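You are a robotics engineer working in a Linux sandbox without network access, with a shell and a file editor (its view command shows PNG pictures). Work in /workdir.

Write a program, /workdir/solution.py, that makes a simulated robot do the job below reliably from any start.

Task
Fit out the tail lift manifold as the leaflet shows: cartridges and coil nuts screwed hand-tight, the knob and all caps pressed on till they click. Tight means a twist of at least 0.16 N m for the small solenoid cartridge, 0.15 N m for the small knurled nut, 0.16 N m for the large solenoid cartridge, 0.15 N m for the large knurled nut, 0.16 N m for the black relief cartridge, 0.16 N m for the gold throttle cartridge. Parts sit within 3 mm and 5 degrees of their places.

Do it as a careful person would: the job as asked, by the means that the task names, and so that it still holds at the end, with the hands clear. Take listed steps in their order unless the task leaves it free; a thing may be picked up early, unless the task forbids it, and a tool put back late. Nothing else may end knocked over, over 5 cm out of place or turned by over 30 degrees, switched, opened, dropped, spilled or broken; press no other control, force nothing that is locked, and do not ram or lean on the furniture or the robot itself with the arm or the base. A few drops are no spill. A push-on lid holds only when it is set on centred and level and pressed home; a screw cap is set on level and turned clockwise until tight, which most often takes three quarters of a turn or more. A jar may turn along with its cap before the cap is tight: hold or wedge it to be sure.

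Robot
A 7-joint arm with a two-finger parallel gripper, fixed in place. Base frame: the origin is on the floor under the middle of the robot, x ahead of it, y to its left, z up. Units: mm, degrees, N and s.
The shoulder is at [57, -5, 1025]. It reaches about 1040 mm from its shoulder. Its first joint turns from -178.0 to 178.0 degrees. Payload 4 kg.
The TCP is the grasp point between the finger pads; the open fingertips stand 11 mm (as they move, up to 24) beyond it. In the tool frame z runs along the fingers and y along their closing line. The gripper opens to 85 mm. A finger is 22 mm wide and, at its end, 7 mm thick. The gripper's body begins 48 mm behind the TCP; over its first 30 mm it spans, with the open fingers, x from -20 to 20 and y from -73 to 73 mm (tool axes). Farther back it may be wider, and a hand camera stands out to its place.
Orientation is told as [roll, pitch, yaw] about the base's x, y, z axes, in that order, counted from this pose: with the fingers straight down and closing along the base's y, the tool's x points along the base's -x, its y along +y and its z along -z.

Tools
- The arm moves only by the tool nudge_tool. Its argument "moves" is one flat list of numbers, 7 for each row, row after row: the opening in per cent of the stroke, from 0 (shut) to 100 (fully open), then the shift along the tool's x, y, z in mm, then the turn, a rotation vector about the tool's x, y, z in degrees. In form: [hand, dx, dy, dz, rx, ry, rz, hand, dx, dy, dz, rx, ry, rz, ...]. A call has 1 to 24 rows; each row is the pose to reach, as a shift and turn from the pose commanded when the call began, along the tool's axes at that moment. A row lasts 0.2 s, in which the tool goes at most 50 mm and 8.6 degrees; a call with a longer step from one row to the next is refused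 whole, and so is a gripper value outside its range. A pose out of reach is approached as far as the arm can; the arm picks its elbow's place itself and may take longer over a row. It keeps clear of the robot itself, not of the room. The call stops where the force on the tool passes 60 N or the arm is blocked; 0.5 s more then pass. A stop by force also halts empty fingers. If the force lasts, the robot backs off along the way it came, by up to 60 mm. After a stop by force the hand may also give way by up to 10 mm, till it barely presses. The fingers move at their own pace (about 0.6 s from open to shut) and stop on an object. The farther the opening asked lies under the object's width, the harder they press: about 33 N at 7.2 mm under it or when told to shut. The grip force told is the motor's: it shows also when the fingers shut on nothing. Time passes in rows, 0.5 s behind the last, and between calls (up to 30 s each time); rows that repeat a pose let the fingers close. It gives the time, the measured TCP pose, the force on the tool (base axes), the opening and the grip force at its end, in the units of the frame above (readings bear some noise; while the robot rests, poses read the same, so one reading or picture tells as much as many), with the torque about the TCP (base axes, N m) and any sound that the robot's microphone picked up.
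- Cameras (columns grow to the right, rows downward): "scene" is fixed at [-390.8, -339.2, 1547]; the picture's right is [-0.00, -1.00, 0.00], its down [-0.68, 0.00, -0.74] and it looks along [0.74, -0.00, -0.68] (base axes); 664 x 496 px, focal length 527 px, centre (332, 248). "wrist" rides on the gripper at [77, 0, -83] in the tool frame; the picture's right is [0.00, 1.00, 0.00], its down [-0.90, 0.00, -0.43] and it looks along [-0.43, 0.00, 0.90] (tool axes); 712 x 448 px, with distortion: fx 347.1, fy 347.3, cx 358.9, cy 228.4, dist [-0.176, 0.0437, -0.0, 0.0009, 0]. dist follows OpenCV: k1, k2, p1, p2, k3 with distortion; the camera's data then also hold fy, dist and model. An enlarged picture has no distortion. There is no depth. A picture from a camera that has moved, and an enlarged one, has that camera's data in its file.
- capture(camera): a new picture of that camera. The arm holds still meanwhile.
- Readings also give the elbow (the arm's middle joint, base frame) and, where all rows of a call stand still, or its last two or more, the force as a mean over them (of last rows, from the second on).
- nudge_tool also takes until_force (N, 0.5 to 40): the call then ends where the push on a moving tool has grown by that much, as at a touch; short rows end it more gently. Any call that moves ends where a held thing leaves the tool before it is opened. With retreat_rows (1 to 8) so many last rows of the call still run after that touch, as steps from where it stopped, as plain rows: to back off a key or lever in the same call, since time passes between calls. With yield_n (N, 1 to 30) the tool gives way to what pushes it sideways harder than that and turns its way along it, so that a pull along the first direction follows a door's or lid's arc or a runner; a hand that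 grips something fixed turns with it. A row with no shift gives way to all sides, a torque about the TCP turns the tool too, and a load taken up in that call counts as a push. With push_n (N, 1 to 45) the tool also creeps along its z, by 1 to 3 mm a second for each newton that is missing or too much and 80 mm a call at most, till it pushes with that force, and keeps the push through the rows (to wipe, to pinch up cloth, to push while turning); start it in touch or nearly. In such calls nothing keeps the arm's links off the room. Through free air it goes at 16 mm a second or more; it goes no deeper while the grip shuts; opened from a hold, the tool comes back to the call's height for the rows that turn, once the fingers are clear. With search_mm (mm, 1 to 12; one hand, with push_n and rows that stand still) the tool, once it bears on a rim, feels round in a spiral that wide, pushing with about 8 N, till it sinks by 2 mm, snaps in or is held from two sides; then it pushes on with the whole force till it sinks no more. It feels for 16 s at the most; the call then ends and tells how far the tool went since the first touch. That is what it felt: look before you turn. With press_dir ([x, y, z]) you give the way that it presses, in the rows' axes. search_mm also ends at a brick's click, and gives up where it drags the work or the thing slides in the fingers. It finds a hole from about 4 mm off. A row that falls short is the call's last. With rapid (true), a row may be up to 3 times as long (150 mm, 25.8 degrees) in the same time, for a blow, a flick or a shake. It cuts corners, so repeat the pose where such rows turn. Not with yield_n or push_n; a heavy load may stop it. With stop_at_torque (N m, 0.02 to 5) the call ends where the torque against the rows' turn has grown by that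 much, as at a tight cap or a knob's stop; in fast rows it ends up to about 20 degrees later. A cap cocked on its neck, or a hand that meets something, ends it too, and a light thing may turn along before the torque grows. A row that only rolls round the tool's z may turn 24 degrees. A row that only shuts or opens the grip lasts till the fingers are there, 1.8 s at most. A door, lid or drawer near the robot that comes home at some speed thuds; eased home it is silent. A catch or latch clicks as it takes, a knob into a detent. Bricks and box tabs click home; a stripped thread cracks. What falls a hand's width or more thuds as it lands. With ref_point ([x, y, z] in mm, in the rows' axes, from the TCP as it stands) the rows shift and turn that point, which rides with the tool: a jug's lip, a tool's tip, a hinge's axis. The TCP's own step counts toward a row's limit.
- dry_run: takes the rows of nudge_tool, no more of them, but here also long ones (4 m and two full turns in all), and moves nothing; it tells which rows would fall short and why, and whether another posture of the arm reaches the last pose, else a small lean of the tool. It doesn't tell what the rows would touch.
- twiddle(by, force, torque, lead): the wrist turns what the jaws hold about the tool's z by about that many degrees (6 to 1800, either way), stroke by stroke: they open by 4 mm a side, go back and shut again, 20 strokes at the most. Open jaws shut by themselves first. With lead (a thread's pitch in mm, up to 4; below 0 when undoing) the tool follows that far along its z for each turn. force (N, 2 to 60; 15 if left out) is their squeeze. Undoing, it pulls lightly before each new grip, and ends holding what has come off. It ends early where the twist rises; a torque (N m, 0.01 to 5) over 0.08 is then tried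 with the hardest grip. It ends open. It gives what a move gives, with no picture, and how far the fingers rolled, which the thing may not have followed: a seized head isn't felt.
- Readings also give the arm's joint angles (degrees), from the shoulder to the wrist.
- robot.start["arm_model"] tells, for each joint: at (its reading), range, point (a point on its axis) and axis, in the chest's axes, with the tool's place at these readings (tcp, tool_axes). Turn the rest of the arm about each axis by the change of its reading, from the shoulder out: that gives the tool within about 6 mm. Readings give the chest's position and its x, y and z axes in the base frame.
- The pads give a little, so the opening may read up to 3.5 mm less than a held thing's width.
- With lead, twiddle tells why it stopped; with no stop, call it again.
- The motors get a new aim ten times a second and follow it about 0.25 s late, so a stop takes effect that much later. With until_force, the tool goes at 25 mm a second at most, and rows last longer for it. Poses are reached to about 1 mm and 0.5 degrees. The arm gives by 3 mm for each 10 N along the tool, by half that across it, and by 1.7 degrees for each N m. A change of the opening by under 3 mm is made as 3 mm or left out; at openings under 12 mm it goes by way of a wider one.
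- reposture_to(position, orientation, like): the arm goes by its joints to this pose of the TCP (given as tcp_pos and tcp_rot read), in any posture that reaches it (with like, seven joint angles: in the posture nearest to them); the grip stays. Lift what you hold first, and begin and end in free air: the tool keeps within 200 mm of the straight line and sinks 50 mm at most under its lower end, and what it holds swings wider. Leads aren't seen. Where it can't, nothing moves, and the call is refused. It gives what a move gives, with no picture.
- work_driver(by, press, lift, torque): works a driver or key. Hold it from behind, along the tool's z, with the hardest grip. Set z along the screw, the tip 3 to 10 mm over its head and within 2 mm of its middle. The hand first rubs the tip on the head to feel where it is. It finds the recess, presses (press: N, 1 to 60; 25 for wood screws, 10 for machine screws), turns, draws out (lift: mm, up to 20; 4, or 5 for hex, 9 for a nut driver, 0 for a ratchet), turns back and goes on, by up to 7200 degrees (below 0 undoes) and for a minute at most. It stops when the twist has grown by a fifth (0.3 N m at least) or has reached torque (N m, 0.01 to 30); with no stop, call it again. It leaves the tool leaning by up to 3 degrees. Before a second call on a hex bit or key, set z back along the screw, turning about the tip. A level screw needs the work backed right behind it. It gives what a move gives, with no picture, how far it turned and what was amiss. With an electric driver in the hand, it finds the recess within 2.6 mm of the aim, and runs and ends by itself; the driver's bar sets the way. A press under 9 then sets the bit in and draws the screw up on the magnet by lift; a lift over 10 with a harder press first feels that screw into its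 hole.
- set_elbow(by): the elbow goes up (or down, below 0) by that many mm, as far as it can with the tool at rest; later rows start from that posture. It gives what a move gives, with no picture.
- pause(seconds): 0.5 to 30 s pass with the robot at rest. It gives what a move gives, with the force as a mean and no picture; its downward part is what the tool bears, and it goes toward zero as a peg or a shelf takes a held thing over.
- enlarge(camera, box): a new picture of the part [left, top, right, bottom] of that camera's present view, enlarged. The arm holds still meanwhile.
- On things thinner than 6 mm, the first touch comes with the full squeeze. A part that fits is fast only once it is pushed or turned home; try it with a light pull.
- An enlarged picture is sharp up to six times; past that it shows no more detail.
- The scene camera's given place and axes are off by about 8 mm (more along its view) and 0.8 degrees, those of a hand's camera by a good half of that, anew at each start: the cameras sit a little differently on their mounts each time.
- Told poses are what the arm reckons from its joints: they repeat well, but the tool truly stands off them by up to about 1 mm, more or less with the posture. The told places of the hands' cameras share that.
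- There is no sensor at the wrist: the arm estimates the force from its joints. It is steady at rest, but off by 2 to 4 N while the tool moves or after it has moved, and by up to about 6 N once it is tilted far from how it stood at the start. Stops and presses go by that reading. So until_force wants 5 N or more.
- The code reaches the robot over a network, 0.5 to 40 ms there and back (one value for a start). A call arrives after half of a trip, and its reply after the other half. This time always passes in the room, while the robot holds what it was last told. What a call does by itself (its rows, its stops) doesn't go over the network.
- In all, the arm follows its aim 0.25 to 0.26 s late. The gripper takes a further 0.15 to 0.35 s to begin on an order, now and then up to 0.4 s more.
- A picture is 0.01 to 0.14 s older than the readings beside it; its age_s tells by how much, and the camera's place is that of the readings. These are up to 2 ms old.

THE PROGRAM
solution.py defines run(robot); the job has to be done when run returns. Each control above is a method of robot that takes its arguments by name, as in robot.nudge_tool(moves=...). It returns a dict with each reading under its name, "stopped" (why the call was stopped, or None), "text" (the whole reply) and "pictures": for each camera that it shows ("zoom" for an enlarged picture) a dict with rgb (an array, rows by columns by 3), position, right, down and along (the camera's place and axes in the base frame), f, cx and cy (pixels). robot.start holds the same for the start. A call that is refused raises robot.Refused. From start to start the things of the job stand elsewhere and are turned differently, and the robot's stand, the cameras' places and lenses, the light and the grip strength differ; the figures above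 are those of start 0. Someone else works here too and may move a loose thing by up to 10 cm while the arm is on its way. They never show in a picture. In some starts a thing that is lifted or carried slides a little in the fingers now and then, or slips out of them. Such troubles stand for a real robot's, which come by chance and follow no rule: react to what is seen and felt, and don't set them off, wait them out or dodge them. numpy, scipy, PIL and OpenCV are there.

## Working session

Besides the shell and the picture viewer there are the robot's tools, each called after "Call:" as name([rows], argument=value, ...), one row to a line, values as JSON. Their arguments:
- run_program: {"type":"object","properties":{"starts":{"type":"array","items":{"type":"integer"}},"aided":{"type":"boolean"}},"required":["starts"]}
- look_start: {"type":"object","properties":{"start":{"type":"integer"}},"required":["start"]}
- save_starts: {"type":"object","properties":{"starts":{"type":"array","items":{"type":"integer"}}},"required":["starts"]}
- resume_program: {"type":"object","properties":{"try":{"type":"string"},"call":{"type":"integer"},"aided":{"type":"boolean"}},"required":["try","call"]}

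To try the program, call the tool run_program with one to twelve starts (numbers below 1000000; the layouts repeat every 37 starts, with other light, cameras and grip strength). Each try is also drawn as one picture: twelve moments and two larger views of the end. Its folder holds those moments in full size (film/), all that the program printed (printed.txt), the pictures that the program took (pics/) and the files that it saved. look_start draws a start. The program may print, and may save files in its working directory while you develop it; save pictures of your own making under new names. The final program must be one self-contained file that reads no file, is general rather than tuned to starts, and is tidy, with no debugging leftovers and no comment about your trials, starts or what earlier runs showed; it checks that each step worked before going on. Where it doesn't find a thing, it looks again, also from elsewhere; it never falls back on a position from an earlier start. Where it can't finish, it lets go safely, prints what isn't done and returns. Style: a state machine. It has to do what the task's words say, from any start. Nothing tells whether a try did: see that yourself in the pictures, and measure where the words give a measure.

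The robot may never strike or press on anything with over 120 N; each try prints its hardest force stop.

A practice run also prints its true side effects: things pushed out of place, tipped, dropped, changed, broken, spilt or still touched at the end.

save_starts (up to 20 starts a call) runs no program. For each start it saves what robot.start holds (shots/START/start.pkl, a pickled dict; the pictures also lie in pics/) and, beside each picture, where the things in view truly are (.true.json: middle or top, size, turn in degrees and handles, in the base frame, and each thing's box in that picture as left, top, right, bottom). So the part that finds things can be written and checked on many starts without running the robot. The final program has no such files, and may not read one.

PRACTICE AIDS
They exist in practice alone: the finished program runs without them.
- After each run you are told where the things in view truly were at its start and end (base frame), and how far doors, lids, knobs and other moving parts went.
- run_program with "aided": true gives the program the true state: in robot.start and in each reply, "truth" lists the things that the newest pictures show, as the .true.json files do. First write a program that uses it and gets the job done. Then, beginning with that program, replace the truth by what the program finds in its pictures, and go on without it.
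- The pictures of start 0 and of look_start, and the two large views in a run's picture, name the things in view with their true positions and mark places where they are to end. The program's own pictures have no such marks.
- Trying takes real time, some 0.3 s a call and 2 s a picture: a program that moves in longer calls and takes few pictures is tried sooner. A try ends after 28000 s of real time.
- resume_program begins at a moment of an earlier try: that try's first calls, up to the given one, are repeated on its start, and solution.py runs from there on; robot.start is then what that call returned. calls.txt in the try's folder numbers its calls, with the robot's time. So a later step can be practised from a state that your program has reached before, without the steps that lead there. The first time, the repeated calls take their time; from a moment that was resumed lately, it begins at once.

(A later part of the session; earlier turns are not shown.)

```bash
cd /workdir && cat src/d_arm.py src/e_bench.py src/f_parts.py
```

```text
# ---------------------------------------------------------------- the arm

FULL = 85.
WRIST = 309.
SPAN = (262., 718.)


def tip(width):
    """How far the fingertips stand beyond the TCP at that opening."""
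    return 24.4 - 57.15 * (1 - np.sqrt(1 - ((min(width, FULL) / 2 - 6) / 57.15) ** 2))


@lru_cache(None)
def hand(width):
    """Boxes round the gripper, its camera and the wrist as rows of low and high corners, for y >= 0."""
    inner, end = width / 2, tip(width)
    widest = 62 + .13 * width
    return np.array([
        [-11, inner, end - 6, 11, inner + 7, end],
        [-11, inner, end - 39, 11, inner + 13.5, end - 6],
        [-15, inner, end - 45, 15, inner + 26, end - 39],
        [-15, inner, end - 58, 15, inner + 33, end - 44],
        [-19, min(inner, .6 * inner + 4), -64, 19, (inner + 35 + widest) / 2, end - 55],
        [-21, 0, -97, 21, widest, -47.5],
        [-39, 0, -150, 39, 40, -94],
        [-56, 0, -123, -28, 19, -78],
        [58, 0, -120, 99, 16, -76],
        [35, 0, -126, 62, 8, -104],
        [30, 0, -172, 82, 51, -126],
        [-46, 0, -WRIST - 46, 46, 46, -150]], float)


@lru_cache(None)
def fingers(width):
    """What hides the view of the wrist camera."""
    return Shape([box(b[0::3], sorted(side * (b[1::3] + (-.5, 0))), b[2::3], 'print')
                  for b in hand(width)[:5] for side in (1, -1)] + [box((-17, 17), (-60, 60), (-90, -50), 'print')])


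class Chain:
    """The arm's kinematics, for many postures at once."""

    def __init__(self, start):
        model, chest = start['arm_model'], pose(start['chest position'], np.array(start['chest axes']).T)
        self.at, self.limits = np.array(model['at']), np.array(model['range'])
        self.points, self.axes = carry(chest, model['point']), unit(np.array(model['axis']) @ chest[:3, :3].T)
        self.tool = chest @ pose(model['tcp'], np.array(model['tool_axes']).T)
        self.skew = np.cross(np.eye(3), self.axes[:, None])
        self.shoulder = self.points[1]

    def forward(self, joints):
        """Tool poses, and each joint's point and axis."""
        angles = np.radians(np.atleast_2d(joints) - self.at)[..., None, None]
        turns = np.eye(3) + np.sin(angles) * self.skew + (1 - np.cos(angles)) * (self.skew @ self.skew)
        frames, points, axes = np.tile(np.eye(4), (len(turns), 1, 1)), [], []
        for index, point in enumerate(self.points):
            points.append(frames[:, :3, :3] @ point + frames[:, :3, 3])
            axes.append(frames[:, :3, :3] @ self.axes[index])
            frames[:, :3, :3] = frames[:, :3, :3] @ turns[:, index]
            frames[:, :3, 3] = points[-1] - frames[:, :3, :3] @ point
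        return frames @ self.tool, np.stack(points, 1), np.stack(axes, 1)

    def solve(self, goal, seeds, steps=30):
        """The postures that the seeds lead to, and which of them reach the goal, or each its own goal."""
        joints = np.array(seeds, float)
        for _ in range(steps):
            tools, points, axes = self.forward(joints)
            turn = Rotation.from_matrix(goal[..., :3, :3] @ tools[:, :3, :3].transpose(0, 2, 1)).as_rotvec()
            error = np.c_[(goal[..., :3, 3] - tools[:, :3, 3]) / 300, turn]
            reached = np.linalg.norm(error, axis=1) < 2e-3
            if reached.all():
                break
            slope = np.concatenate([np.cross(axes, tools[:, None, :3, 3] - points) / 300, axes], 2)
            step = (slope @ np.linalg.solve(slope.transpose(0, 2, 1) @ slope + 1e-3 * np.eye(6), error[..., None]))[..., 0]
            joints = wrap(joints + np.degrees(step * np.minimum(1, .5 / (abs(step).max(1, keepdims=True) + 1e-9))))
        return joints, reached

    def room(self, joints):
        return np.minimum(joints - self.limits[:, 0], self.limits[:, 1] - joints).min(-1)

    def stretch(self, goals):
        """The distance from the shoulder to the wrist."""
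        return np.linalg.norm(goals[..., :3, 3] - WRIST * goals[..., :3, 2] - self.shoulder, axis=-1)

    def spans(self, goals, margin=0.):
        stretch = self.stretch(goals)
        return (stretch > SPAN[0] + margin) & (stretch < SPAN[1] - margin)

    def posture(self, goal, near=None):
        """Joint angles for the goal with the elbow up and the wrist unflipped, or None."""
        wrist = goal[:3, 3] - WRIST * goal[:3, 2] - self.shoulder
        roll = wrap(heading(-goal[:3, 0] + goal[:3, 2] * goal[2, 0] / (goal[2, 2] - 1.01)) - heading(wrist) - 180)
        seeds = [[heading(wrist), 40, 0, 90, j5, j6, wrap(roll + j7)] for j5, j6, j7 in
                 ((0, 55, 0), (0, -35, 0), (60, 55, 45), (-60, 55, -45), (60, 55, -45), (-60, 55, 45))]
        joints, reached = self.solve(goal, seeds)
        cost = 3 * np.maximum(30 - self.room(joints), 0) + abs(joints[:, 2]) + .5 * abs(joints[:, 4])
        if near is not None:
            cost += .1 * abs(joints - near).sum(1)
        cost[~reached | (self.room(joints) < 4) | (abs(joints[:, 2]) > 70) | (joints[:, 1] < -45)] = np.inf
        return joints[cost.argmin()] if np.isfinite(cost.min()) else None


def between(start, goal, shares):
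    step = untwist(inverse(start) @ goal)
    return [start @ twist(step * share) for share in shares]


def sweep(first, last, least=0):
    """Postures from one to another, all joints moving together."""
    return np.linspace(first, last, 2 + max(int(abs(last - first).max() / 3), least))


def paced(path, speed, turn):
    """Poses along the path, one for each row, that start and end gently."""
    steps = np.array([untwist(inverse(a) @ b) for a, b in zip(path, path[1:])])
    rows = np.maximum(np.linalg.norm(steps[:, :3], axis=1) / (speed / 5), np.linalg.norm(steps[:, 3:], axis=1) / turn)
    clock = np.r_[0, np.cumsum(rows + 1e-6)]
    count = int(np.ceil(clock[-1]))
    pace = np.ones(count) if speed <= 60 or clock[-1] < .4 else np.r_[.3, .7, np.ones(max(count - 2, 0)), .7, .3]
    places = np.interp(np.cumsum(pace) / pace.sum() * clock[-1], clock, np.arange(len(path)))
    legs = np.minimum(places.astype(int), len(steps) - 1)
    return [path[leg] @ twist(steps[leg] * (place - leg)) for leg, place in zip(legs, places)]


class Arm:
    """The robot's controls in terms of poses.  The aim is the pose last commanded, which rows start from."""

    def __init__(self, robot):
        self.robot, self.reply, self.chain = robot, robot.start, Chain(robot.start)
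        self.aim, self.opening, self.clicked = self.tcp, FULL, False

    @property
    def tcp(self):
        axes = Rotation.from_euler('xyz', self.reply['tcp_rot'], degrees=True).as_matrix() @ downward(0)
        return pose(self.reply['tcp_pos'], axes)

    @property
    def joints(self):
        return np.array(self.reply['joint angles'])

    @property
    def width(self):
        return self.reply['width']

    @property
    def stopped(self):
        return self.reply['stopped'] or ''

    def call(self, control, aim, **arguments):
        """Work a control that should leave the arm at that aim; it comes to rest within a millimetre of it."""
        self.reply = getattr(self.robot, control)(**arguments)
        sounds = ' '.join(line for line in self.reply['text'].split('\n') if line.startswith('heard'))
        self.clicked |= 'snap' in sounds or 'click' in sounds
        error = untwist(inverse(aim) @ self.tcp)
        near = not self.stopped and np.linalg.norm(error[:3]) < 1.5 and np.linalg.norm(error[3:]) < .5
        self.aim = aim @ twist(error * (.25 if near else 1))

    def nudge(self, poses, **options):
        rows = [(self.opening / FULL * 100, *untwist(inverse(self.aim) @ goal)) for goal in poses]
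        self.call('nudge_tool', poses[-1], moves=np.ravel(rows).tolist(), **options)

    def follow(self, poses, **stops):
        """Send one pose for each row; False where the arm stopped or fell short."""
        for first in range(0, len(poses), 24):
            batch = poses[first:first + 24]
            self.nudge(batch, **stops)
            error = untwist(inverse(batch[-1]) @ self.tcp)
            if self.stopped or abs(error[:3]).max() > 14 or abs(error[3:]).max() > 4:
                return False
            if first + 24 < len(poses):
                self.aim = batch[-1]
        return True

    def line(self, goal, speed=200., hold=0, **stops):
        return self.follow(paced([self.aim, goal], speed, 8.3) + [goal] * hold, **stops)

    def wind(self, axis, angle, pace, rise, **stops):
        """Turn the hand about an upright axis, by pace degrees a row at most, while it rises."""
        start = self.aim
        upright = start[2, 2] < -.999
        shares = middles(abs(angle), pace if upright else min(pace, 7))
        shares += shares[0]
        if upright:
            return self.follow([start @ pose((0, 0, -rise * share), rot('z', -angle * share)) for share in shares], **stops)
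        return self.follow([axis @ pose((0, 0, rise * share), rot('z', angle * share)) @ inverse(axis) @ start
                            for share in shares], **stops)

    def twiddle(self, angle, torque):
        """Run what is between the fingers down its thread; gives how far the fingers have turned it."""
        self.call('twiddle', self.aim, by=angle, force=20, torque=torque, lead=LEAD)
        self.aim, self.opening = self.tcp, self.width
        return abs(self.reply['fingers rolled'])

    def stroke(self, shift, force):
        """Press down, and keep pressing while the hand shifts."""
        poses = [self.aim] * 3 + paced([self.aim, shifted(self.aim, shift)], 20, 8)
        self.nudge(poses, push_n=force, press_dir=(-self.aim[2, :3]).tolist())
        self.aim = self.tcp

    def feel(self, width, force):
        """Push straight down and feel round for a way in."""
        self.nudge([self.aim] * 3, push_n=force, search_mm=width, press_dir=(-self.aim[2, :3]).tolist())
        self.aim = self.tcp

    def grip(self, opening):
        self.opening = float(np.clip(opening, 0, FULL))
        self.nudge([self.aim])

    def rest(self):
        self.call('pause', self.aim, seconds=.5)

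    def reposture(self, goal, joints):
        angles = Rotation.from_matrix(goal[:3, :3] @ downward(0)).as_euler('xyz', degrees=True)
        try:
            self.call('reposture_to', goal, position=goal[:3, 3].tolist(), orientation=angles.tolist(), like=joints.tolist())
        except self.robot.Refused:
            return False
        return not self.stopped

    def picture(self, camera='wrist', frame=None):
        reply = self.robot.capture(camera=camera) if frame is None else self.robot.enlarge(camera=camera, box=frame)
        return next(iter(reply['pictures'].values()))

# ---------------------------------------------------------------- what stands on the bench

BENCH = 740.
HEIGHT = 68.
BORES = {'SV1': (-105, 25.5, 10.), 'SV2': (-35, 25.5, 13.7), 'RV': (35, 25.5, 11.6), 'FC': (105, 25.5, 8.5)}
PORTS = {name: (40 * index - 120, -34.3, radius) for index, (name, radius) in enumerate(
    {'P': 9.5, 'A1': 7.5, 'B1': 7.5, 'M': 5.7, 'A2': 7.5, 'B2': 7.5, 'T': 11.}.items())}
BLOCK = Shape([box((-145, 145), (-60, 60), (8 - HEIGHT, 0), 'steel')], [(x, y, 0, r, 1) for x, y, r in BORES.values()], 5.)
PLATE = Shape([box((-171, 171), (-63, 63), (-HEIGHT, 8 - HEIGHT), 'metal'),
               box((-168, -145), (-16, 16), (8 - HEIGHT, -38), 'metal'),
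               box((145, 168), (-16, 16), (8 - HEIGHT, -38), 'metal')], spacing=5.)
NIPPLES = [Shape([rod(r + 4.7, 0, 7.5, 'metal', (0, 1), (x, y)), rod(r, 7.5, 22.3, 'metal', (0, 3), (x, y))])
           for x, y, r in PORTS.values()]
RACK_PLACE = pose((-310, 10.5, 29 - HEIGHT))
RACK = Shape([box((-120, 120), (-21.5, 21.5), (-29, 0), 'metal')],
             [(x, 0, 0, r, 1) for x, (_, _, r) in zip((-90, -30, 30, 90), BORES.values())], 5.)
LEAFLET = Shape([box((-212.5, 212.5), (0, 3), (0, 304), 'print')], spacing=10.)
LEAFLET_STAND = Shape([box((-212.5, 212.5), (0, 150), (0, 4), 'print')], spacing=10.)
LEAFLET_LEAN = pose(axes=rot('x', -28.3))


def find_manifold(view, step=4.):
    """The likeliest pose of the manifold in a picture, or None: dark bores and ports on plain metal amid green."""
    xs = ys = np.arange(-1100, 1100, step)
    rgb, covered = view.plan(pose((0, 0, BENCH + HEIGHT)), xs, ys)
    light = cv2.GaussianBlur(np.log(rgb.mean(2) + 20), (0, 0), 1.)
    closed = cv2.morphologyEx(light, cv2.MORPH_CLOSE, cv2.getStructuringElement(cv2.MORPH_ELLIPSE, (11, 11)))
    spots = np.clip((closed - light) / .4, 0, 1) * covered
    green = np.clip(greenness(rgb) / .2, 0, 1) * covered
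    plain = (1 - spots) * (1 - green) * covered * (rgb.mean(2) > 70)
    rows, columns = np.nonzero((cv2.blur(plain, (15, 15)) > .4) & (np.hypot(*np.meshgrid(xs, ys)) < 880))
    if not len(rows):
        return None

    def mean(image, points, yaw):
        x, y = np.rint(np.array(points)[:, :2] @ rot('z', yaw)[:2, :2].T / step).astype(int).T
        return image[rows[:, None] + y, columns[:, None] + x].mean(1)

    found = []
    for yaw in range(0, 360, 3):
        score = (mean(spots, list(BORES.values()), yaw) * (.3 + mean(spots, list(PORTS.values()), yaw))
                 * mean(plain, list(product((-134, -70, 0, 70, 134), (12, 32, 50))), yaw) ** 2
                 * (.3 + mean(green, list(product((-120, -40, 40, 120), (-85, 78))), yaw)))
        found.append((score.max(), xs[columns[score.argmax()]], ys[rows[score.argmax()]], yaw))
    score, x, y, yaw = max(found)
    return pose((x, y, BENCH + HEIGHT), rot('z', yaw)) if score > .3 else None


def calibrate(views, frame, others, height):
    """The wrist camera's true pose on its mount and the manifold's pose, from pictures taken all round it.

    Also gives the share of the edges that agree with both."""
    frame = pose((*frame[:2, 3], height), frame[:3, :3])
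    spreads = np.r_[[5.] * 3, [.7] * 3, 20, 20, .1, 0, 0, 5, [.3] * 3 * len(views)]
    blocks = [max((fit(Thing(BLOCK, frame), [view], (12, 12, 5, .5, .5, 2), (reach, reach / 2, 4, 2, 1), others)
                   for reach in (8, 18)), key=lambda result: result[1])[0] for view in views]

    def poses(values, index):
        slack = values[12 + 3 * index:15 + 3 * index]
        return frame @ twist(values[6:12]), shifted(views[index].told, slack) @ twist(values)

    values = np.zeros(len(spreads))
    for _ in range(2):
        found = [Edges(view, block, 1, others) for view, block in zip(views, blocks)]
        values = descend(lambda trial: np.concatenate([e.errors(*poses(trial, i)) for i, e in enumerate(found)]),
                         spreads, .15, values, 6)
        blocks = [Thing(BLOCK, view.frame @ inverse(poses(values, index)[1]) @ poses(values, index)[0])
                  for index, view in enumerate(views)]
    error = np.concatenate([abs(edges.errors(*poses(values, i))) for i, edges in enumerate(found)])
    return twist(values), poses(values, 0)[0], (error < .4).sum() / max(sum(edges.count for edges in found), 100)


def find_leaflet(views, manifold):
    """The pose of the leaflet's foot line behind the manifold, or None: pale paper above it, green bench below."""
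    step, level = 3., manifold @ pose((0, 0, -HEIGHT))
    xs, ys = np.arange(-620, 620, step), np.arange(-120, 560, step)
    plans = [view.plan(level, xs, ys) for view in views]
    count = sum(covered for _, covered in plans) + 1e-6
    green = sum(covered * (greenness(rgb) > .08) for rgb, covered in plans) / count
    paper = sum(covered * (greenness(rgb) < .08) * (rgb.mean(2) > 110) for rgb, covered in plans) / count
    columns, rows = np.meshgrid(np.flatnonzero(abs(xs) < 300), np.flatnonzero((ys > 80) & (ys < 350)))

    def mean(image, points, yaw):
        x, y = np.rint(np.array(points) @ rot('z', yaw)[:2, :2].T / step).astype(int).T
        return image[rows.reshape(-1, 1) + y, columns.reshape(-1, 1) + x].mean(1)

    found, line = [], np.linspace(-205, 205, 11)
    for yaw in np.arange(-36, 37, 1.5):
        score = (mean(paper, list(product(line, (4,))), yaw) * mean(green, list(product(line, (-5,))), yaw)
                 * (1 + mean(green, [(-224, 4), (224, 4)], yaw)))
        found.append((score.max(), xs[columns.flat[score.argmax()]], ys[rows.flat[score.argmax()]], yaw))
    score, x, y, yaw = max(found)
    if score < .4:
        return None
    foot = level @ pose((x, y, 0), rot('z', yaw))
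    sheet, _ = fit(Thing(LEAFLET, foot @ LEAFLET_LEAN), views, (12, 4, 0, 0, 0, 2), (14, 7, 3), [Thing(BLOCK, manifold)], foot)
    return sheet.frame @ inverse(LEAFLET_LEAN)

# ---------------------------------------------------------------- the parts and the leaflet's steps

@dataclass(eq=False)
class Kind:
    """A sort of part.  Its bands, each (low, high, width, whether six-sided), are where the fingers may take it."""
    name: str
    family: str
    shape: Shape
    bands: list
    lying: tuple

    @property
    def length(self):
        return self.shape.corners[:, 2].max()

    @property
    def girth(self):
        return np.hypot(*self.shape.corners[:, :2].T).max()

    @property
    def head(self):
        """The band that takes the most twist."""
        return self.bands[2 if self.family == 'cartridge' else 0]

    @property
    def stable(self):
        """The tilts in which it may be set down on the bench."""
        return (90,) if self.family == 'cartridge' else (0, 90)

    @cached_property
    def area(self):
        """The size of its outline, on average over all sides."""
        return np.linalg.norm(self.shape.skin[1], axis=1).sum() / 4

    @cached_property
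    def core(self):
        """Its shape without a plug that stands out to one side."""
        return Shape(self.shape.solids[:1], self.shape.holes) if self.family == 'coil' else self.shape

    def tilts(self, any_way):
        """How it may rest: as it is laid out, or any way that it can after a fall."""
        if self.family == 'cartridge':
            return 0, 90
        return (0, 90) if any_way else (90,) if self is TAMPER else (0,)

    def resting(self, x, y, level, tilt, turn):
        """The part with its middle over a place of a level surface: upright, lying or upside down."""
        slope, height = self.lying if tilt == 90 else (tilt, self.length / 2)
        return Thing(self.shape, pose((x, y, level + height), rot('z', turn) @ rot('y', slope))
                     @ pose((0, 0, -self.length / 2)), self)


def cap(name, family, colour, width, height):
    shape = Shape([rod(width / 2, 0, height, colour, (0, 1))], [(0, 0, 0, width / 2 - 2.5, -1)], 3.)
    return Kind(name, family, shape, [(0, height, width, False)], (90, width / 2))


def ring(name, family, colour, width, height, bore):
    holes = [(0, 0, height, bore / 2, 1), (0, 0, 0, bore / 2, -1)]
    shape = Shape([rod(width / 2, 0, height, colour, (.7, .7))], holes, 3.)
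    return Kind(name, family, shape, [(0, height, width, False)], (90, width / 2))


def coil(name, width, height, bore):
    plug = box((-9, 9), (width / 2 - 3, width / 2 + 11), (height / 2 - 8, height / 2 + 8), 'metal')
    holes = [(0, 0, height, bore / 2, 1), (0, 0, 0, bore / 2, -1)]
    shape = Shape([rod(width / 2, 0, height, 'coil', (.7, .7)), plug], holes)
    return Kind(name, 'coil', shape, [(0, height, width, False)], (90, width / 2))


def cartridge(name, colour, nose, flats, above, lying):
    solids = [rod(nose, 0, 10, 'steel', (1, 0)), rod(nose - 1.2, 10, 22, 'steel'), rod(nose + 1.3, 22, 36, colour),
              hexagon(flats, 36, 50, colour)]
    bands, low = [(0, 22, 2 * nose + 1.8, False), (22, 36, 2 * nose + 2.8, False), (36, 50, flats, True)], 50
    for radius, high, paint in above:
        solids.append(rod(radius, low, high, paint))
        bands += [(low, high, 2 * radius, False)] * (high - low > 17)
        low = high
    return Kind(name, 'cartridge', Shape(solids, spacing=3.), bands, lying)


RED = cap('red port cap', 'cap', 'red', 24, 17)
YELLOW = cap('yellow port cap', 'cap', 'yellow', 20.8, 17)
BLACK = cap('black port cap', 'cap', 'black', 17.2, 17)
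BLUE = cap('blue port cap', 'cap', 'blue', 28, 17)
TAMPER = cap('orange tamper cap', 'cap', 'orange', 23.8, 38.7)
KNOB = cap('green throttle knob', 'cap', 'green', 29.8, 18)
SMALL_SPACER = ring('small coil spacer', 'spacer', 'white', 25, 9, 13.6)
LARGE_SPACER = ring('large coil spacer', 'spacer', 'white', 28, 9, 16.6)
SMALL_NUT = ring('small knurled nut', 'nut', 'black', 28, 15, 11)
LARGE_NUT = ring('large knurled nut', 'nut', 'black', 31, 15, 14)
SMALL_COIL = coil('small valve coil', 36.6, 40, 15)
LARGE_COIL = coil('large valve coil', 45.6, 50, 18)
THROTTLE = cartridge('gold throttle cartridge', 'gold', 6.6, 27, [(8, 57, 'gold'), (4, 70, 'steel')], (79, 13.3))
RELIEF = cartridge('black relief cartridge', 'black', 9.6, 32, [(9, 68, 'black'), (6.2, 73, 'steel'), (3.5, 84, 'steel')],
                   (80, 17.))
SMALL_VALVE = cartridge('small solenoid cartridge', 'steel', 8.1, 27, [(6.4, 95, 'steel'), (5, 112, 'steel')], (90, 13.5))
LARGE_VALVE = cartridge('large solenoid cartridge', 'steel', 11.7, 36, [(7.9, 105, 'steel'), (6.4, 122, 'steel')], (90, 18.))


@dataclass(eq=False)
class Step:
    """A part and its place.  The heights are those of its lower end over the block: as it meets the place, when it
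    is set on and when it is home.  A part that is screwed has to take the twist."""
    kind: Kind
    place: str
    meets: float
    rests: float
    home: float
    twist: float = 0.

    def seat(self, manifold, height):
        return manifold @ pose((*{**PORTS, **BORES}[self.place][:2], height))

    def __str__(self):
        return f'{self.kind.name} at {self.place}'


STEPS = [*(Step(kind, port, 22.3, 8.5, 8.5) for kind, port in zip((RED, YELLOW, YELLOW, BLACK, YELLOW, YELLOW, BLUE), PORTS)),
         Step(THROTTLE, 'FC', 0, -31.3, -36, .35), Step(RELIEF, 'RV', 0, -31.3, -36, .35),
         Step(SMALL_VALVE, 'SV1', 0, -31.3, -36, .42), Step(LARGE_VALVE, 'SV2', 0, -31.3, -36, .42),
         Step(SMALL_SPACER, 'SV1', 76, 17, 14), Step(LARGE_SPACER, 'SV2', 86, 22, 14),
         Step(SMALL_COIL, 'SV1', 76, 23, 23), Step(LARGE_COIL, 'SV2', 86, 23, 23),
         Step(SMALL_NUT, 'SV1', 76, 73, 63, .27), Step(LARGE_NUT, 'SV2', 86, 83, 73, .27),
         Step(TAMPER, 'RV', 48, 14.5, 14.5), Step(KNOB, 'FC', 34, 21, 21)]
LEAD = 1.5
```

```bash
cd /workdir && cat src/g_find.py
```

```text
# ---------------------------------------------------------------- finding the loose parts

BENCH_COLOUR = np.array([110, 150, 125])
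LEVELS = BENCH + np.array([0, 8, 29, HEIGHT])
MISFIT = 4.
# Each paint's ranges of hue, saturation and brightness; the sides of neutral things take on the bench's green.
PAINTS = {'bench': [((198, 222), (.24, .4), (-.6, .3)), ((195, 230), (.2, .34), (-.9, -.25))],
          'red': [((-26, 6), (.3, 3), (-1.4, 1))],
          'orange': [((297, 325), (.45, 3), (-1.2, 1))],
          'yellow': [((264, 284), (.55, 3), (-.9, 1))],
          'gold': [((250, 295), (.2, 1.1), (-1.6, 1))],
          'green': [((200, 224), (.55, 3), (-1.3, .5))],
          'blue': [((85, 150), (.3, 3), (-1.3, 1))],
          'white': [((0, 360), (0, .19), (-.3, 1)), ((195, 260), (0, .27), (-.8, -.2))],
          'steel': [((0, 360), (0, .17), (-1.3, 1)), ((190, 240), (0, .29), (-1.3, -.25))],
          'black': [((0, 360), (0, .17), (-3, -.15)), ((190, 240), (0, .3), (-3, -.65))]}
PAINTS['metal'] = PAINTS['white'] + PAINTS['steel'] + PAINTS['black']
PAINTS['coil'] = PAINTS['black'] + [((225, 270), (.15, .9), (-2, -.3))]


def balance(views):
    """The gains that give the bench its usual colour."""
    pixels = np.concatenate([view.rgb[::4, ::4].reshape(-1, 3) for view in views])
    return BENCH_COLOUR / np.median(pixels[(greenness(pixels) > .1) & (pixels[:, 1] > 60)], 0)


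def bench_top(views, manifold, step=6.):
    """The outline of as much of the bench as the pictures show."""
    level = manifold @ pose((0, 0, -HEIGHT))
    xs, ys = np.arange(-900, 900, step), np.arange(-600, 600, step)
    plans = [view.plan(level, xs, ys) for view in views]
    green = np.any([covered & (misfit(tones_of(rgb), 'bench') < 2) for rgb, covered in plans], 0)
    _, labels, sizes, _ = cv2.connectedComponentsWithStats(cv2.erode(np.uint8(green), np.ones((3, 3))))
    rows, columns = np.nonzero((labels > 0) & (sizes[labels, 4] > 60))
    return ConvexHull(carry(level, np.c_[xs[columns], ys[rows], 0 * rows])[:, :2]).equations


def beyond(top, points):
    """How far each point lies outside the bench's outline."""
    return (points[..., :2] @ top[:, :2].T + top[:, 2]).max(-1)


def tones_of(rgb):
    logs = np.log(rgb + 15)
    red, blue = logs[..., 0] - logs[..., 1], logs[..., 2] - logs[..., 1]
    return np.degrees(np.arctan2(blue, red)), np.hypot(red, blue), logs.max(-1) - np.float32(np.log(165))


def misfit(tones, paint):
    hue, saturation, light = tones
    least = np.full(hue.shape, MISFIT, np.float32)
    for hues, saturations, lights in PAINTS[paint]:
        turn = np.maximum(abs(wrap(hue - sum(hues) / 2)) - (hues[1] - hues[0]) / 2, 0) * saturation / 57.3
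        least = np.minimum(least, (turn / .03) ** 2 + ((saturation - saturation.clip(*saturations)) / .03) ** 2
                           + ((light - light.clip(*lights)) / .12) ** 2)
    return least


class Chart:
    """A picture with, for each pixel, how badly the bench and the things known so far account for its colour."""

    def __init__(self, view, top, things):
        self.view, self.misfits = view, {}
        self.tones = tones_of(cv2.GaussianBlur(view.rgb, (0, 0), .6))
        coarse = np.stack(np.meshgrid(*(np.arange(size // 8) * 8 + 3.5 for size in view.size)), -1)
        rays, floor = (values.reshape(*coarse.shape[:2], 3) for values in
                       (view.rays(coarse.reshape(-1, 2)), view.on_level(coarse.reshape(-1, 2), BENCH)))
        self.rays = unit(cv2.resize(rays, tuple(view.size)))
        self.tried = np.zeros(self.rays.shape[:2], bool)
        self.depth = np.full(self.rays.shape[:2], np.inf, np.float32)
        self.unexplained = self.misfit('bench') * (cv2.resize(beyond(top, floor), tuple(view.size)) < 0)
        for thing in (*view.blockers, *things):
            self.add(thing)

    def misfit(self, paint):
        if paint not in self.misfits:
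            self.misfits[paint] = misfit(self.tones, paint) if paint in PAINTS else np.zeros_like(self.depth)
            if paint == 'steel':
                self.misfits[paint] = np.minimum(self.misfits[paint], self.misfit('bench') + 1.5)
        return self.misfits[paint]

    def cast(self, thing):
        """The window of the picture that a thing lies in, and there the depth of each of its solids."""
        pixels = self.view.project(thing.cloud)
        pixels = pixels[self.view.contains(pixels, -40)]
        if not self.view.contains(pixels).any():
            return np.s_[:0, :0], []
        low, high = np.maximum(pixels.min(0) - 6, 0).astype(int), (pixels.max(0) + 7).astype(int)
        window, step = np.s_[low[1]:high[1], low[0]:high[0]], 1 + int(np.prod(high - low) ** .5 / 70)
        rays = cv2.blur(self.rays[window], (step, step), anchor=(0, 0))[::step, ::step] @ np.float32(thing.frame[:3, :3])
        eye, (height, width) = carry(inverse(thing.frame), self.view.eye), self.depth[window].shape
        return window, [cv2.resize(solid.entry(eye, rays), None, fx=step, fy=step, interpolation=cv2.INTER_NEAREST)[:height, :width]
                        for solid in thing.shape.solids]

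    def add(self, thing):
        window, depths = self.cast(thing)
        fringe = np.ones((1 + 2 * int(np.clip(1.5 * self.view.scale(thing.middle), 2, 4)),) * 2)
        for solid, depth in zip(thing.shape.solids, depths):
            self.depth[window] = np.minimum(self.depth[window], depth)
            covered = cv2.dilate(np.uint8(np.isfinite(depth)), fringe) > 0
            self.unexplained[window] = np.minimum(self.unexplained[window],
                                                  np.where(covered, self.misfit(solid.colour)[window], MISFIT))

    def account(self, thing):
        """What a thing accounts for, and how much of it is in sight, in mm2."""
        window, depths = self.cast(thing)
        if not depths:
            return np.zeros(2)
        seen = np.min(depths, 0) < self.depth[window] + 3
        wrong = np.choose(np.argmin(depths, 0), [self.misfit(solid.colour)[window] for solid in thing.shape.solids])
        return np.array([(self.unexplained[window] - wrong)[seen].sum() / MISFIT, seen.sum()]) / self.view.scale(thing.middle) ** 2

    def bare(self, thing):
        """How much of a thing's place shows the bare bench, and how much of it is in sight, in mm2."""
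        window, depths = self.cast(thing)
        if not depths:
            return np.zeros(2)
        seen = np.min(depths, 0) < self.depth[window] + 3
        return np.array([(self.misfit('bench')[window][seen] < 1).sum(), seen.sum()]) / self.view.scale(thing.middle) ** 2

    def weigh(self, shape, frames, count=None):
        """Roughly what a shape would account for in each of these poses."""
        points, normals, colours = (values[:count] for values in shape.patches)
        axes = frames[:, :3, :3].transpose(0, 2, 1)
        spots = points @ axes + frames[:, None, :3, 3]
        pixels, sight = self.view.project(spots), self.view.eye - spots
        distance = np.linalg.norm(sight, axis=-1)
        area = np.maximum(((normals @ axes) * sight).sum(-1) / distance, 0) * len(shape.patches[0]) / len(points)
        x, y = np.moveaxis(np.clip(np.rint(pixels).astype(int), 0, self.view.size - 1), -1, 0)
        area *= self.view.contains(pixels) & (distance < self.depth[y, x] + 3)
        gain = self.unexplained[y, x]
        for colour in set(colours):
            gain[:, colours == colour] -= self.misfit(colour)[y[:, colours == colour], x[:, colours == colour]]
        return (gain * area).sum(1) / MISFIT

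    def stain(self):
        """The largest patch that is not accounted for and not yet looked into: its size in mm2 and its pixels."""
        mask = cv2.morphologyEx(np.uint8((self.unexplained > 2.5) & ~self.tried), cv2.MORPH_OPEN, np.ones((3, 3)))
        count, labels, stats, centres = cv2.connectedComponentsWithStats(mask)
        if count < 2:
            return 0., None
        sizes = [area / self.view.scale(spot) ** 2 for area, spot in zip(stats[1:, 4], self.view.on_level(centres[1:], BENCH + 15))]
        return max(sizes), np.argwhere(labels == 1 + np.argmax(sizes))[:, ::-1]


def weigh(charts, shape, frames, count=None):
    return sum(chart.weigh(shape, np.array(frames), count) for chart in charts)


def account(charts, thing):
    return sum(chart.account(thing) for chart in charts)


def nudged(frame, middle, shifts, turns):
    """The pose shifted on its level and turned about the upright through a point, in all these ways."""
    frames = np.array([pose(middle, rot('z', turn)) @ pose(-middle) @ frame for turn in turns]).repeat(len(shifts), 0)
    frames[:, :2, 3] += np.tile(np.array(shifts)[:, :2], (len(turns), 1))
    return frames


def likeliest(charts, view, pixels, kind, tilt, bench):
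    """The part of that kind, resting in that way behind these pixels of a view, that accounts for the most."""
    turns = range(0, 360, 15) if tilt == 90 else (0,)
    frames, step, slack = [], 5. if len(turns) > 1 else 3., 12 * (tilt != 90 and kind.length > 30)
    for level in LEVELS:
        frame = kind.resting(0, 0, level, tilt, 0).frame
        spots = view.on_level(pixels[::len(pixels) // 400 + 1], carry(frame, (0, 0, kind.length / 2))[2])
        spots = np.unique(np.rint((spots[:, None] + circle(slack, 0, 8)).reshape(-1, 3) / step), axis=0) * step
        spots = spots[(bench.level_at(spots) == level) & (beyond(bench.top, spots) < 10)]
        frames.extend(nudged(frame, np.zeros(3), spots, turns))
    if kind.family == 'cartridge' and tilt == 0:
        frames.extend(bench.manifold @ RACK_PLACE @ pose((x, y, -23)) for x, y, *_ in RACK.holes)
    if not frames:
        return None
    frames = np.array(frames)[np.argsort(-weigh(charts, kind.core, frames, 32))[:50]]
    frame = frames[weigh(charts, kind.core, frames).argmax()]
    for step in (3, 2, 1):
        frames = nudged(frame, carry(frame, (0, 0, kind.length / 2)), step * np.array(list(product((0, -1, 1), repeat=2))),
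                        (0, -3 * step, 3 * step)[:len(turns)])
        frame = frames[weigh(charts, kind.core, frames).argmax()]
    return Thing(kind.core, frame, kind)


def grounded(thing):
    """The part raised or lowered till it rests on the nearest of the level surfaces."""
    rises = LEVELS - thing.bottom
    return Thing(thing.shape, shifted(thing.frame, rises[abs(rises).argmin()] * UP), thing.kind)


def settle(thing, views, others, reaches=(3, 1.5, 1)):
    """Fit a resting part by its edges; a lying cartridge may lean on something."""
    across = unit(np.cross(UP, thing.frame[:3, 2])) if thing.lying else np.array([0., 1., 0.])
    pivot = pose(carry(thing.frame, (0, 0, thing.kind.length / 2)), np.c_[np.cross(across, UP), across, UP])
    if thing.lying and thing.kind.family == 'cartridge':
        thing = grounded(fit(grounded(thing), views, (3, 3, .5, 0, 1, 8), reaches, others, pivot)[0])
    turns = thing.lying or thing.kind.family == 'cartridge'
    return fit(thing, views, (3, 3, .2, 0, 0, 8 * turns), reaches, others, pivot)


def plugged(coil, views, others, span):
    """The coil turned about its axis, by no more than the span, so that its plug best matches the pictures."""
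    for turns in (np.arange(-span, span + 1, 3), np.arange(-2, 2.1, .5)):
        coils = [Thing(coil.kind.shape, coil.frame @ spun(turn), coil.kind) for turn in turns]
        merits = [support(other, views, others) - 100 * (other.bottom < coil.bottom - 3) for other in coils]
        coil = coils[gaussian_filter1d(merits, 1.2 / (turns[1] - turns[0]), mode='nearest').argmax()]
    return coil


def resolve(thing, charts, others):
    """Settle what a rough search leaves open: which way a part lies and how far along, or where a coil's plug points.

    Gives the part and the share of its outline that the pictures bear out."""
    kind, views = thing.kind, [chart.view for chart in charts]
    thing, share = settle(Thing(kind.core, thing.frame, kind), views, others, (5, 3, 1.5))
    if kind.family == 'coil':
        return settle(plugged(thing, views, others, 180), views, others, (1,))
    found = [(thing, share)]
    if kind.family == 'cartridge' and thing.lying:
        middle, along = carry(thing.frame, (0, 0, kind.length / 2)), heading(thing.frame[:3, 2])
        for turn, slope in product((0, 180), (0, 11, -9)):
            frame = pose(middle, rot('z', along + turn) @ rot('y', kind.lying[0] + slope))
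            guesses = [Thing(kind.shape, frame @ pose((0, 0, shift - kind.length / 2)), kind) for shift in range(-24, 25, 4)]
            guesses = [Thing(kind.shape, shifted(guess.frame, (thing.bottom - guess.bottom) * UP), kind) for guess in guesses]
            found.append(settle(max(guesses, key=lambda guess: account(charts, guess)[0]), views, others))
    return max(found, key=lambda result: account(charts, result[0])[0] * result[1]
               * (1 - abs(tilt_of(result[0].frame) - kind.lying[0]) / 120))


def readings(charts, chart, size, pixels, kinds, bench, any_way):
    """What a patch of a picture may be: for each kind that fits it, a merit and the part."""
    around = chart.view.on_level(pixels.mean(0), BENCH + 15) + circle(20, 0, 12)
    charts = sorted(charts, key=lambda other: -other.view.shows(around, bench.fixed[:1]).sum() * other.view.scale(around[0])
                    - 1000 * (other is chart))[:3]
    guesses = []
    for kind in kinds:
        colours = np.min([chart.misfit(solid.colour)[pixels[:, 1], pixels[:, 0]] for solid in kind.shape.solids], 0)
        if (colours < 2).mean() * size > .1 * kind.area:
            guesses += [likeliest(charts, chart.view, pixels, kind, tilt, bench) for tilt in kind.tilts(any_way)]
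    guesses = [(account(charts, thing)[0], thing) for thing in guesses if thing]
    found = {}
    for gain, thing in guesses:
        if gain > max(.6 * max(gain for gain, _ in guesses), .2 * thing.kind.area):
            thing, share = resolve(thing, charts, bench.fixed)
            gain, area = account(charts, thing)
            if share > .25 and gain * share > max(.12 * area + .05 * thing.kind.area, found.get(thing.kind, (0,))[0]):
                found[thing.kind] = (gain * share, thing)
                thing.share = share
    return found


def search(charts, wanted, bench, any_way):
    """Parts of the wanted kinds where the pictures show something that is not accounted for."""
    objects = []
    for _ in range(3 * len(wanted) + 6):
        (size, pixels), chart = max(((chart.stain(), chart) for chart in charts), key=lambda item: item[0][0])
        if size < .3 * min(kind.area for kind in wanted):
            break
        found = readings(charts, chart, size, pixels, dict.fromkeys(wanted), bench, any_way)
        if found:
            objects.append(found)
            for other in charts:
                other.add(max(found.values(), key=lambda item: item[0])[1])
        else:
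            chart.tried[pixels[:, 1], pixels[:, 0]] = True
    merits = np.array([[found.get(kind, (0,))[0] for kind in wanted] for found in objects]).reshape(-1, len(wanted))
    return [objects[row][wanted[column]][1] for row, column in zip(*linear_sum_assignment(merits, maximize=True))
            if merits[row, column]]


def flipped(thing):
    return Thing(thing.shape, thing.frame @ pose((0, 0, thing.kind.length), rot('x', 180)), thing.kind)


def hollow(view, cap, others):
    """What share of the rim of a cap's mouth a picture shows at the end that faces the camera."""
    if carry(inverse(cap.frame), view.eye)[2] > 0:
        cap = flipped(cap)
    edges = Edges(view, cap, 1, others)
    return (np.hypot(*edges.points[:, :2].T) < cap.kind.girth - 2).sum() / edges.rims


class Bench:
    """What is known to stand on the bench."""

    def __init__(self, manifold, leaflet, top):
        self.manifold, self.top, self.loose, self.fitted = manifold, top, [], {}
        self.block, self.plate, self.rack = Thing(BLOCK, manifold), Thing(PLATE, manifold), Thing(RACK, manifold @ RACK_PLACE)
        self.furniture = [self.block, self.plate, self.rack, *(Thing(shape, manifold) for shape in NIPPLES),
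                          Thing(LEAFLET, leaflet @ LEAFLET_LEAN), Thing(LEAFLET_STAND, leaflet)]

    @property
    def fixed(self):
        return self.furniture + list(self.fitted.values())

    def besides(self, thing):
        return [other for other in self.fixed + self.loose if other is not thing]

    def level_at(self, points):
        level = np.full(len(points), BENCH)
        for thing, height in zip((self.plate, self.rack, self.block), LEVELS[1:]):
            local = carry(inverse(thing.frame), points)
            level[(abs(local[:, :2]) < thing.shape.corners[:, :2].max(0)).all(1)] = height
        return level

    def update(self, views, kinds, any_way=False):
        """Bring the loose parts up to date with new pictures; kinds lists all that should be lying about."""
        charts, unsure, wanted = [Chart(view, self.top, self.fixed) for view in views], [], list(kinds)
        for thing in sorted(self.loose, key=lambda thing: np.linalg.norm(thing.middle - views[0].eye)):
            bare, area = sum(chart.bare(thing) for chart in charts)
            if area > .15 * thing.kind.area and bare > .8 * area:
                self.loose.remove(thing)
                continue
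            if area > .5 * thing.kind.area:
                settled, share = settle(thing, views, self.besides(thing))
                if share < .4:
                    unsure.append(thing)
                    continue
                thing.frame = settled.frame if share > .6 else thing.frame
                wanted.remove(thing.kind)
            for chart in charts:
                chart.add(thing)
        for new in search(charts, wanted, self, any_way) if wanted else ():
            alike = [thing for thing in self.loose if thing.kind is new.kind]
            new.sure = not any_way and new.kind is not TAMPER
            if len(alike) < kinds.count(new.kind):
                self.loose.append(new)
                continue
            old = min(alike, key=lambda thing: np.linalg.norm(thing.middle - new.middle) - 200 * (thing in unsure))
            if np.linalg.norm(old.middle - new.middle) < 130 and new.share > .5:
                old.frame, old.sure = new.frame, new.sure
```

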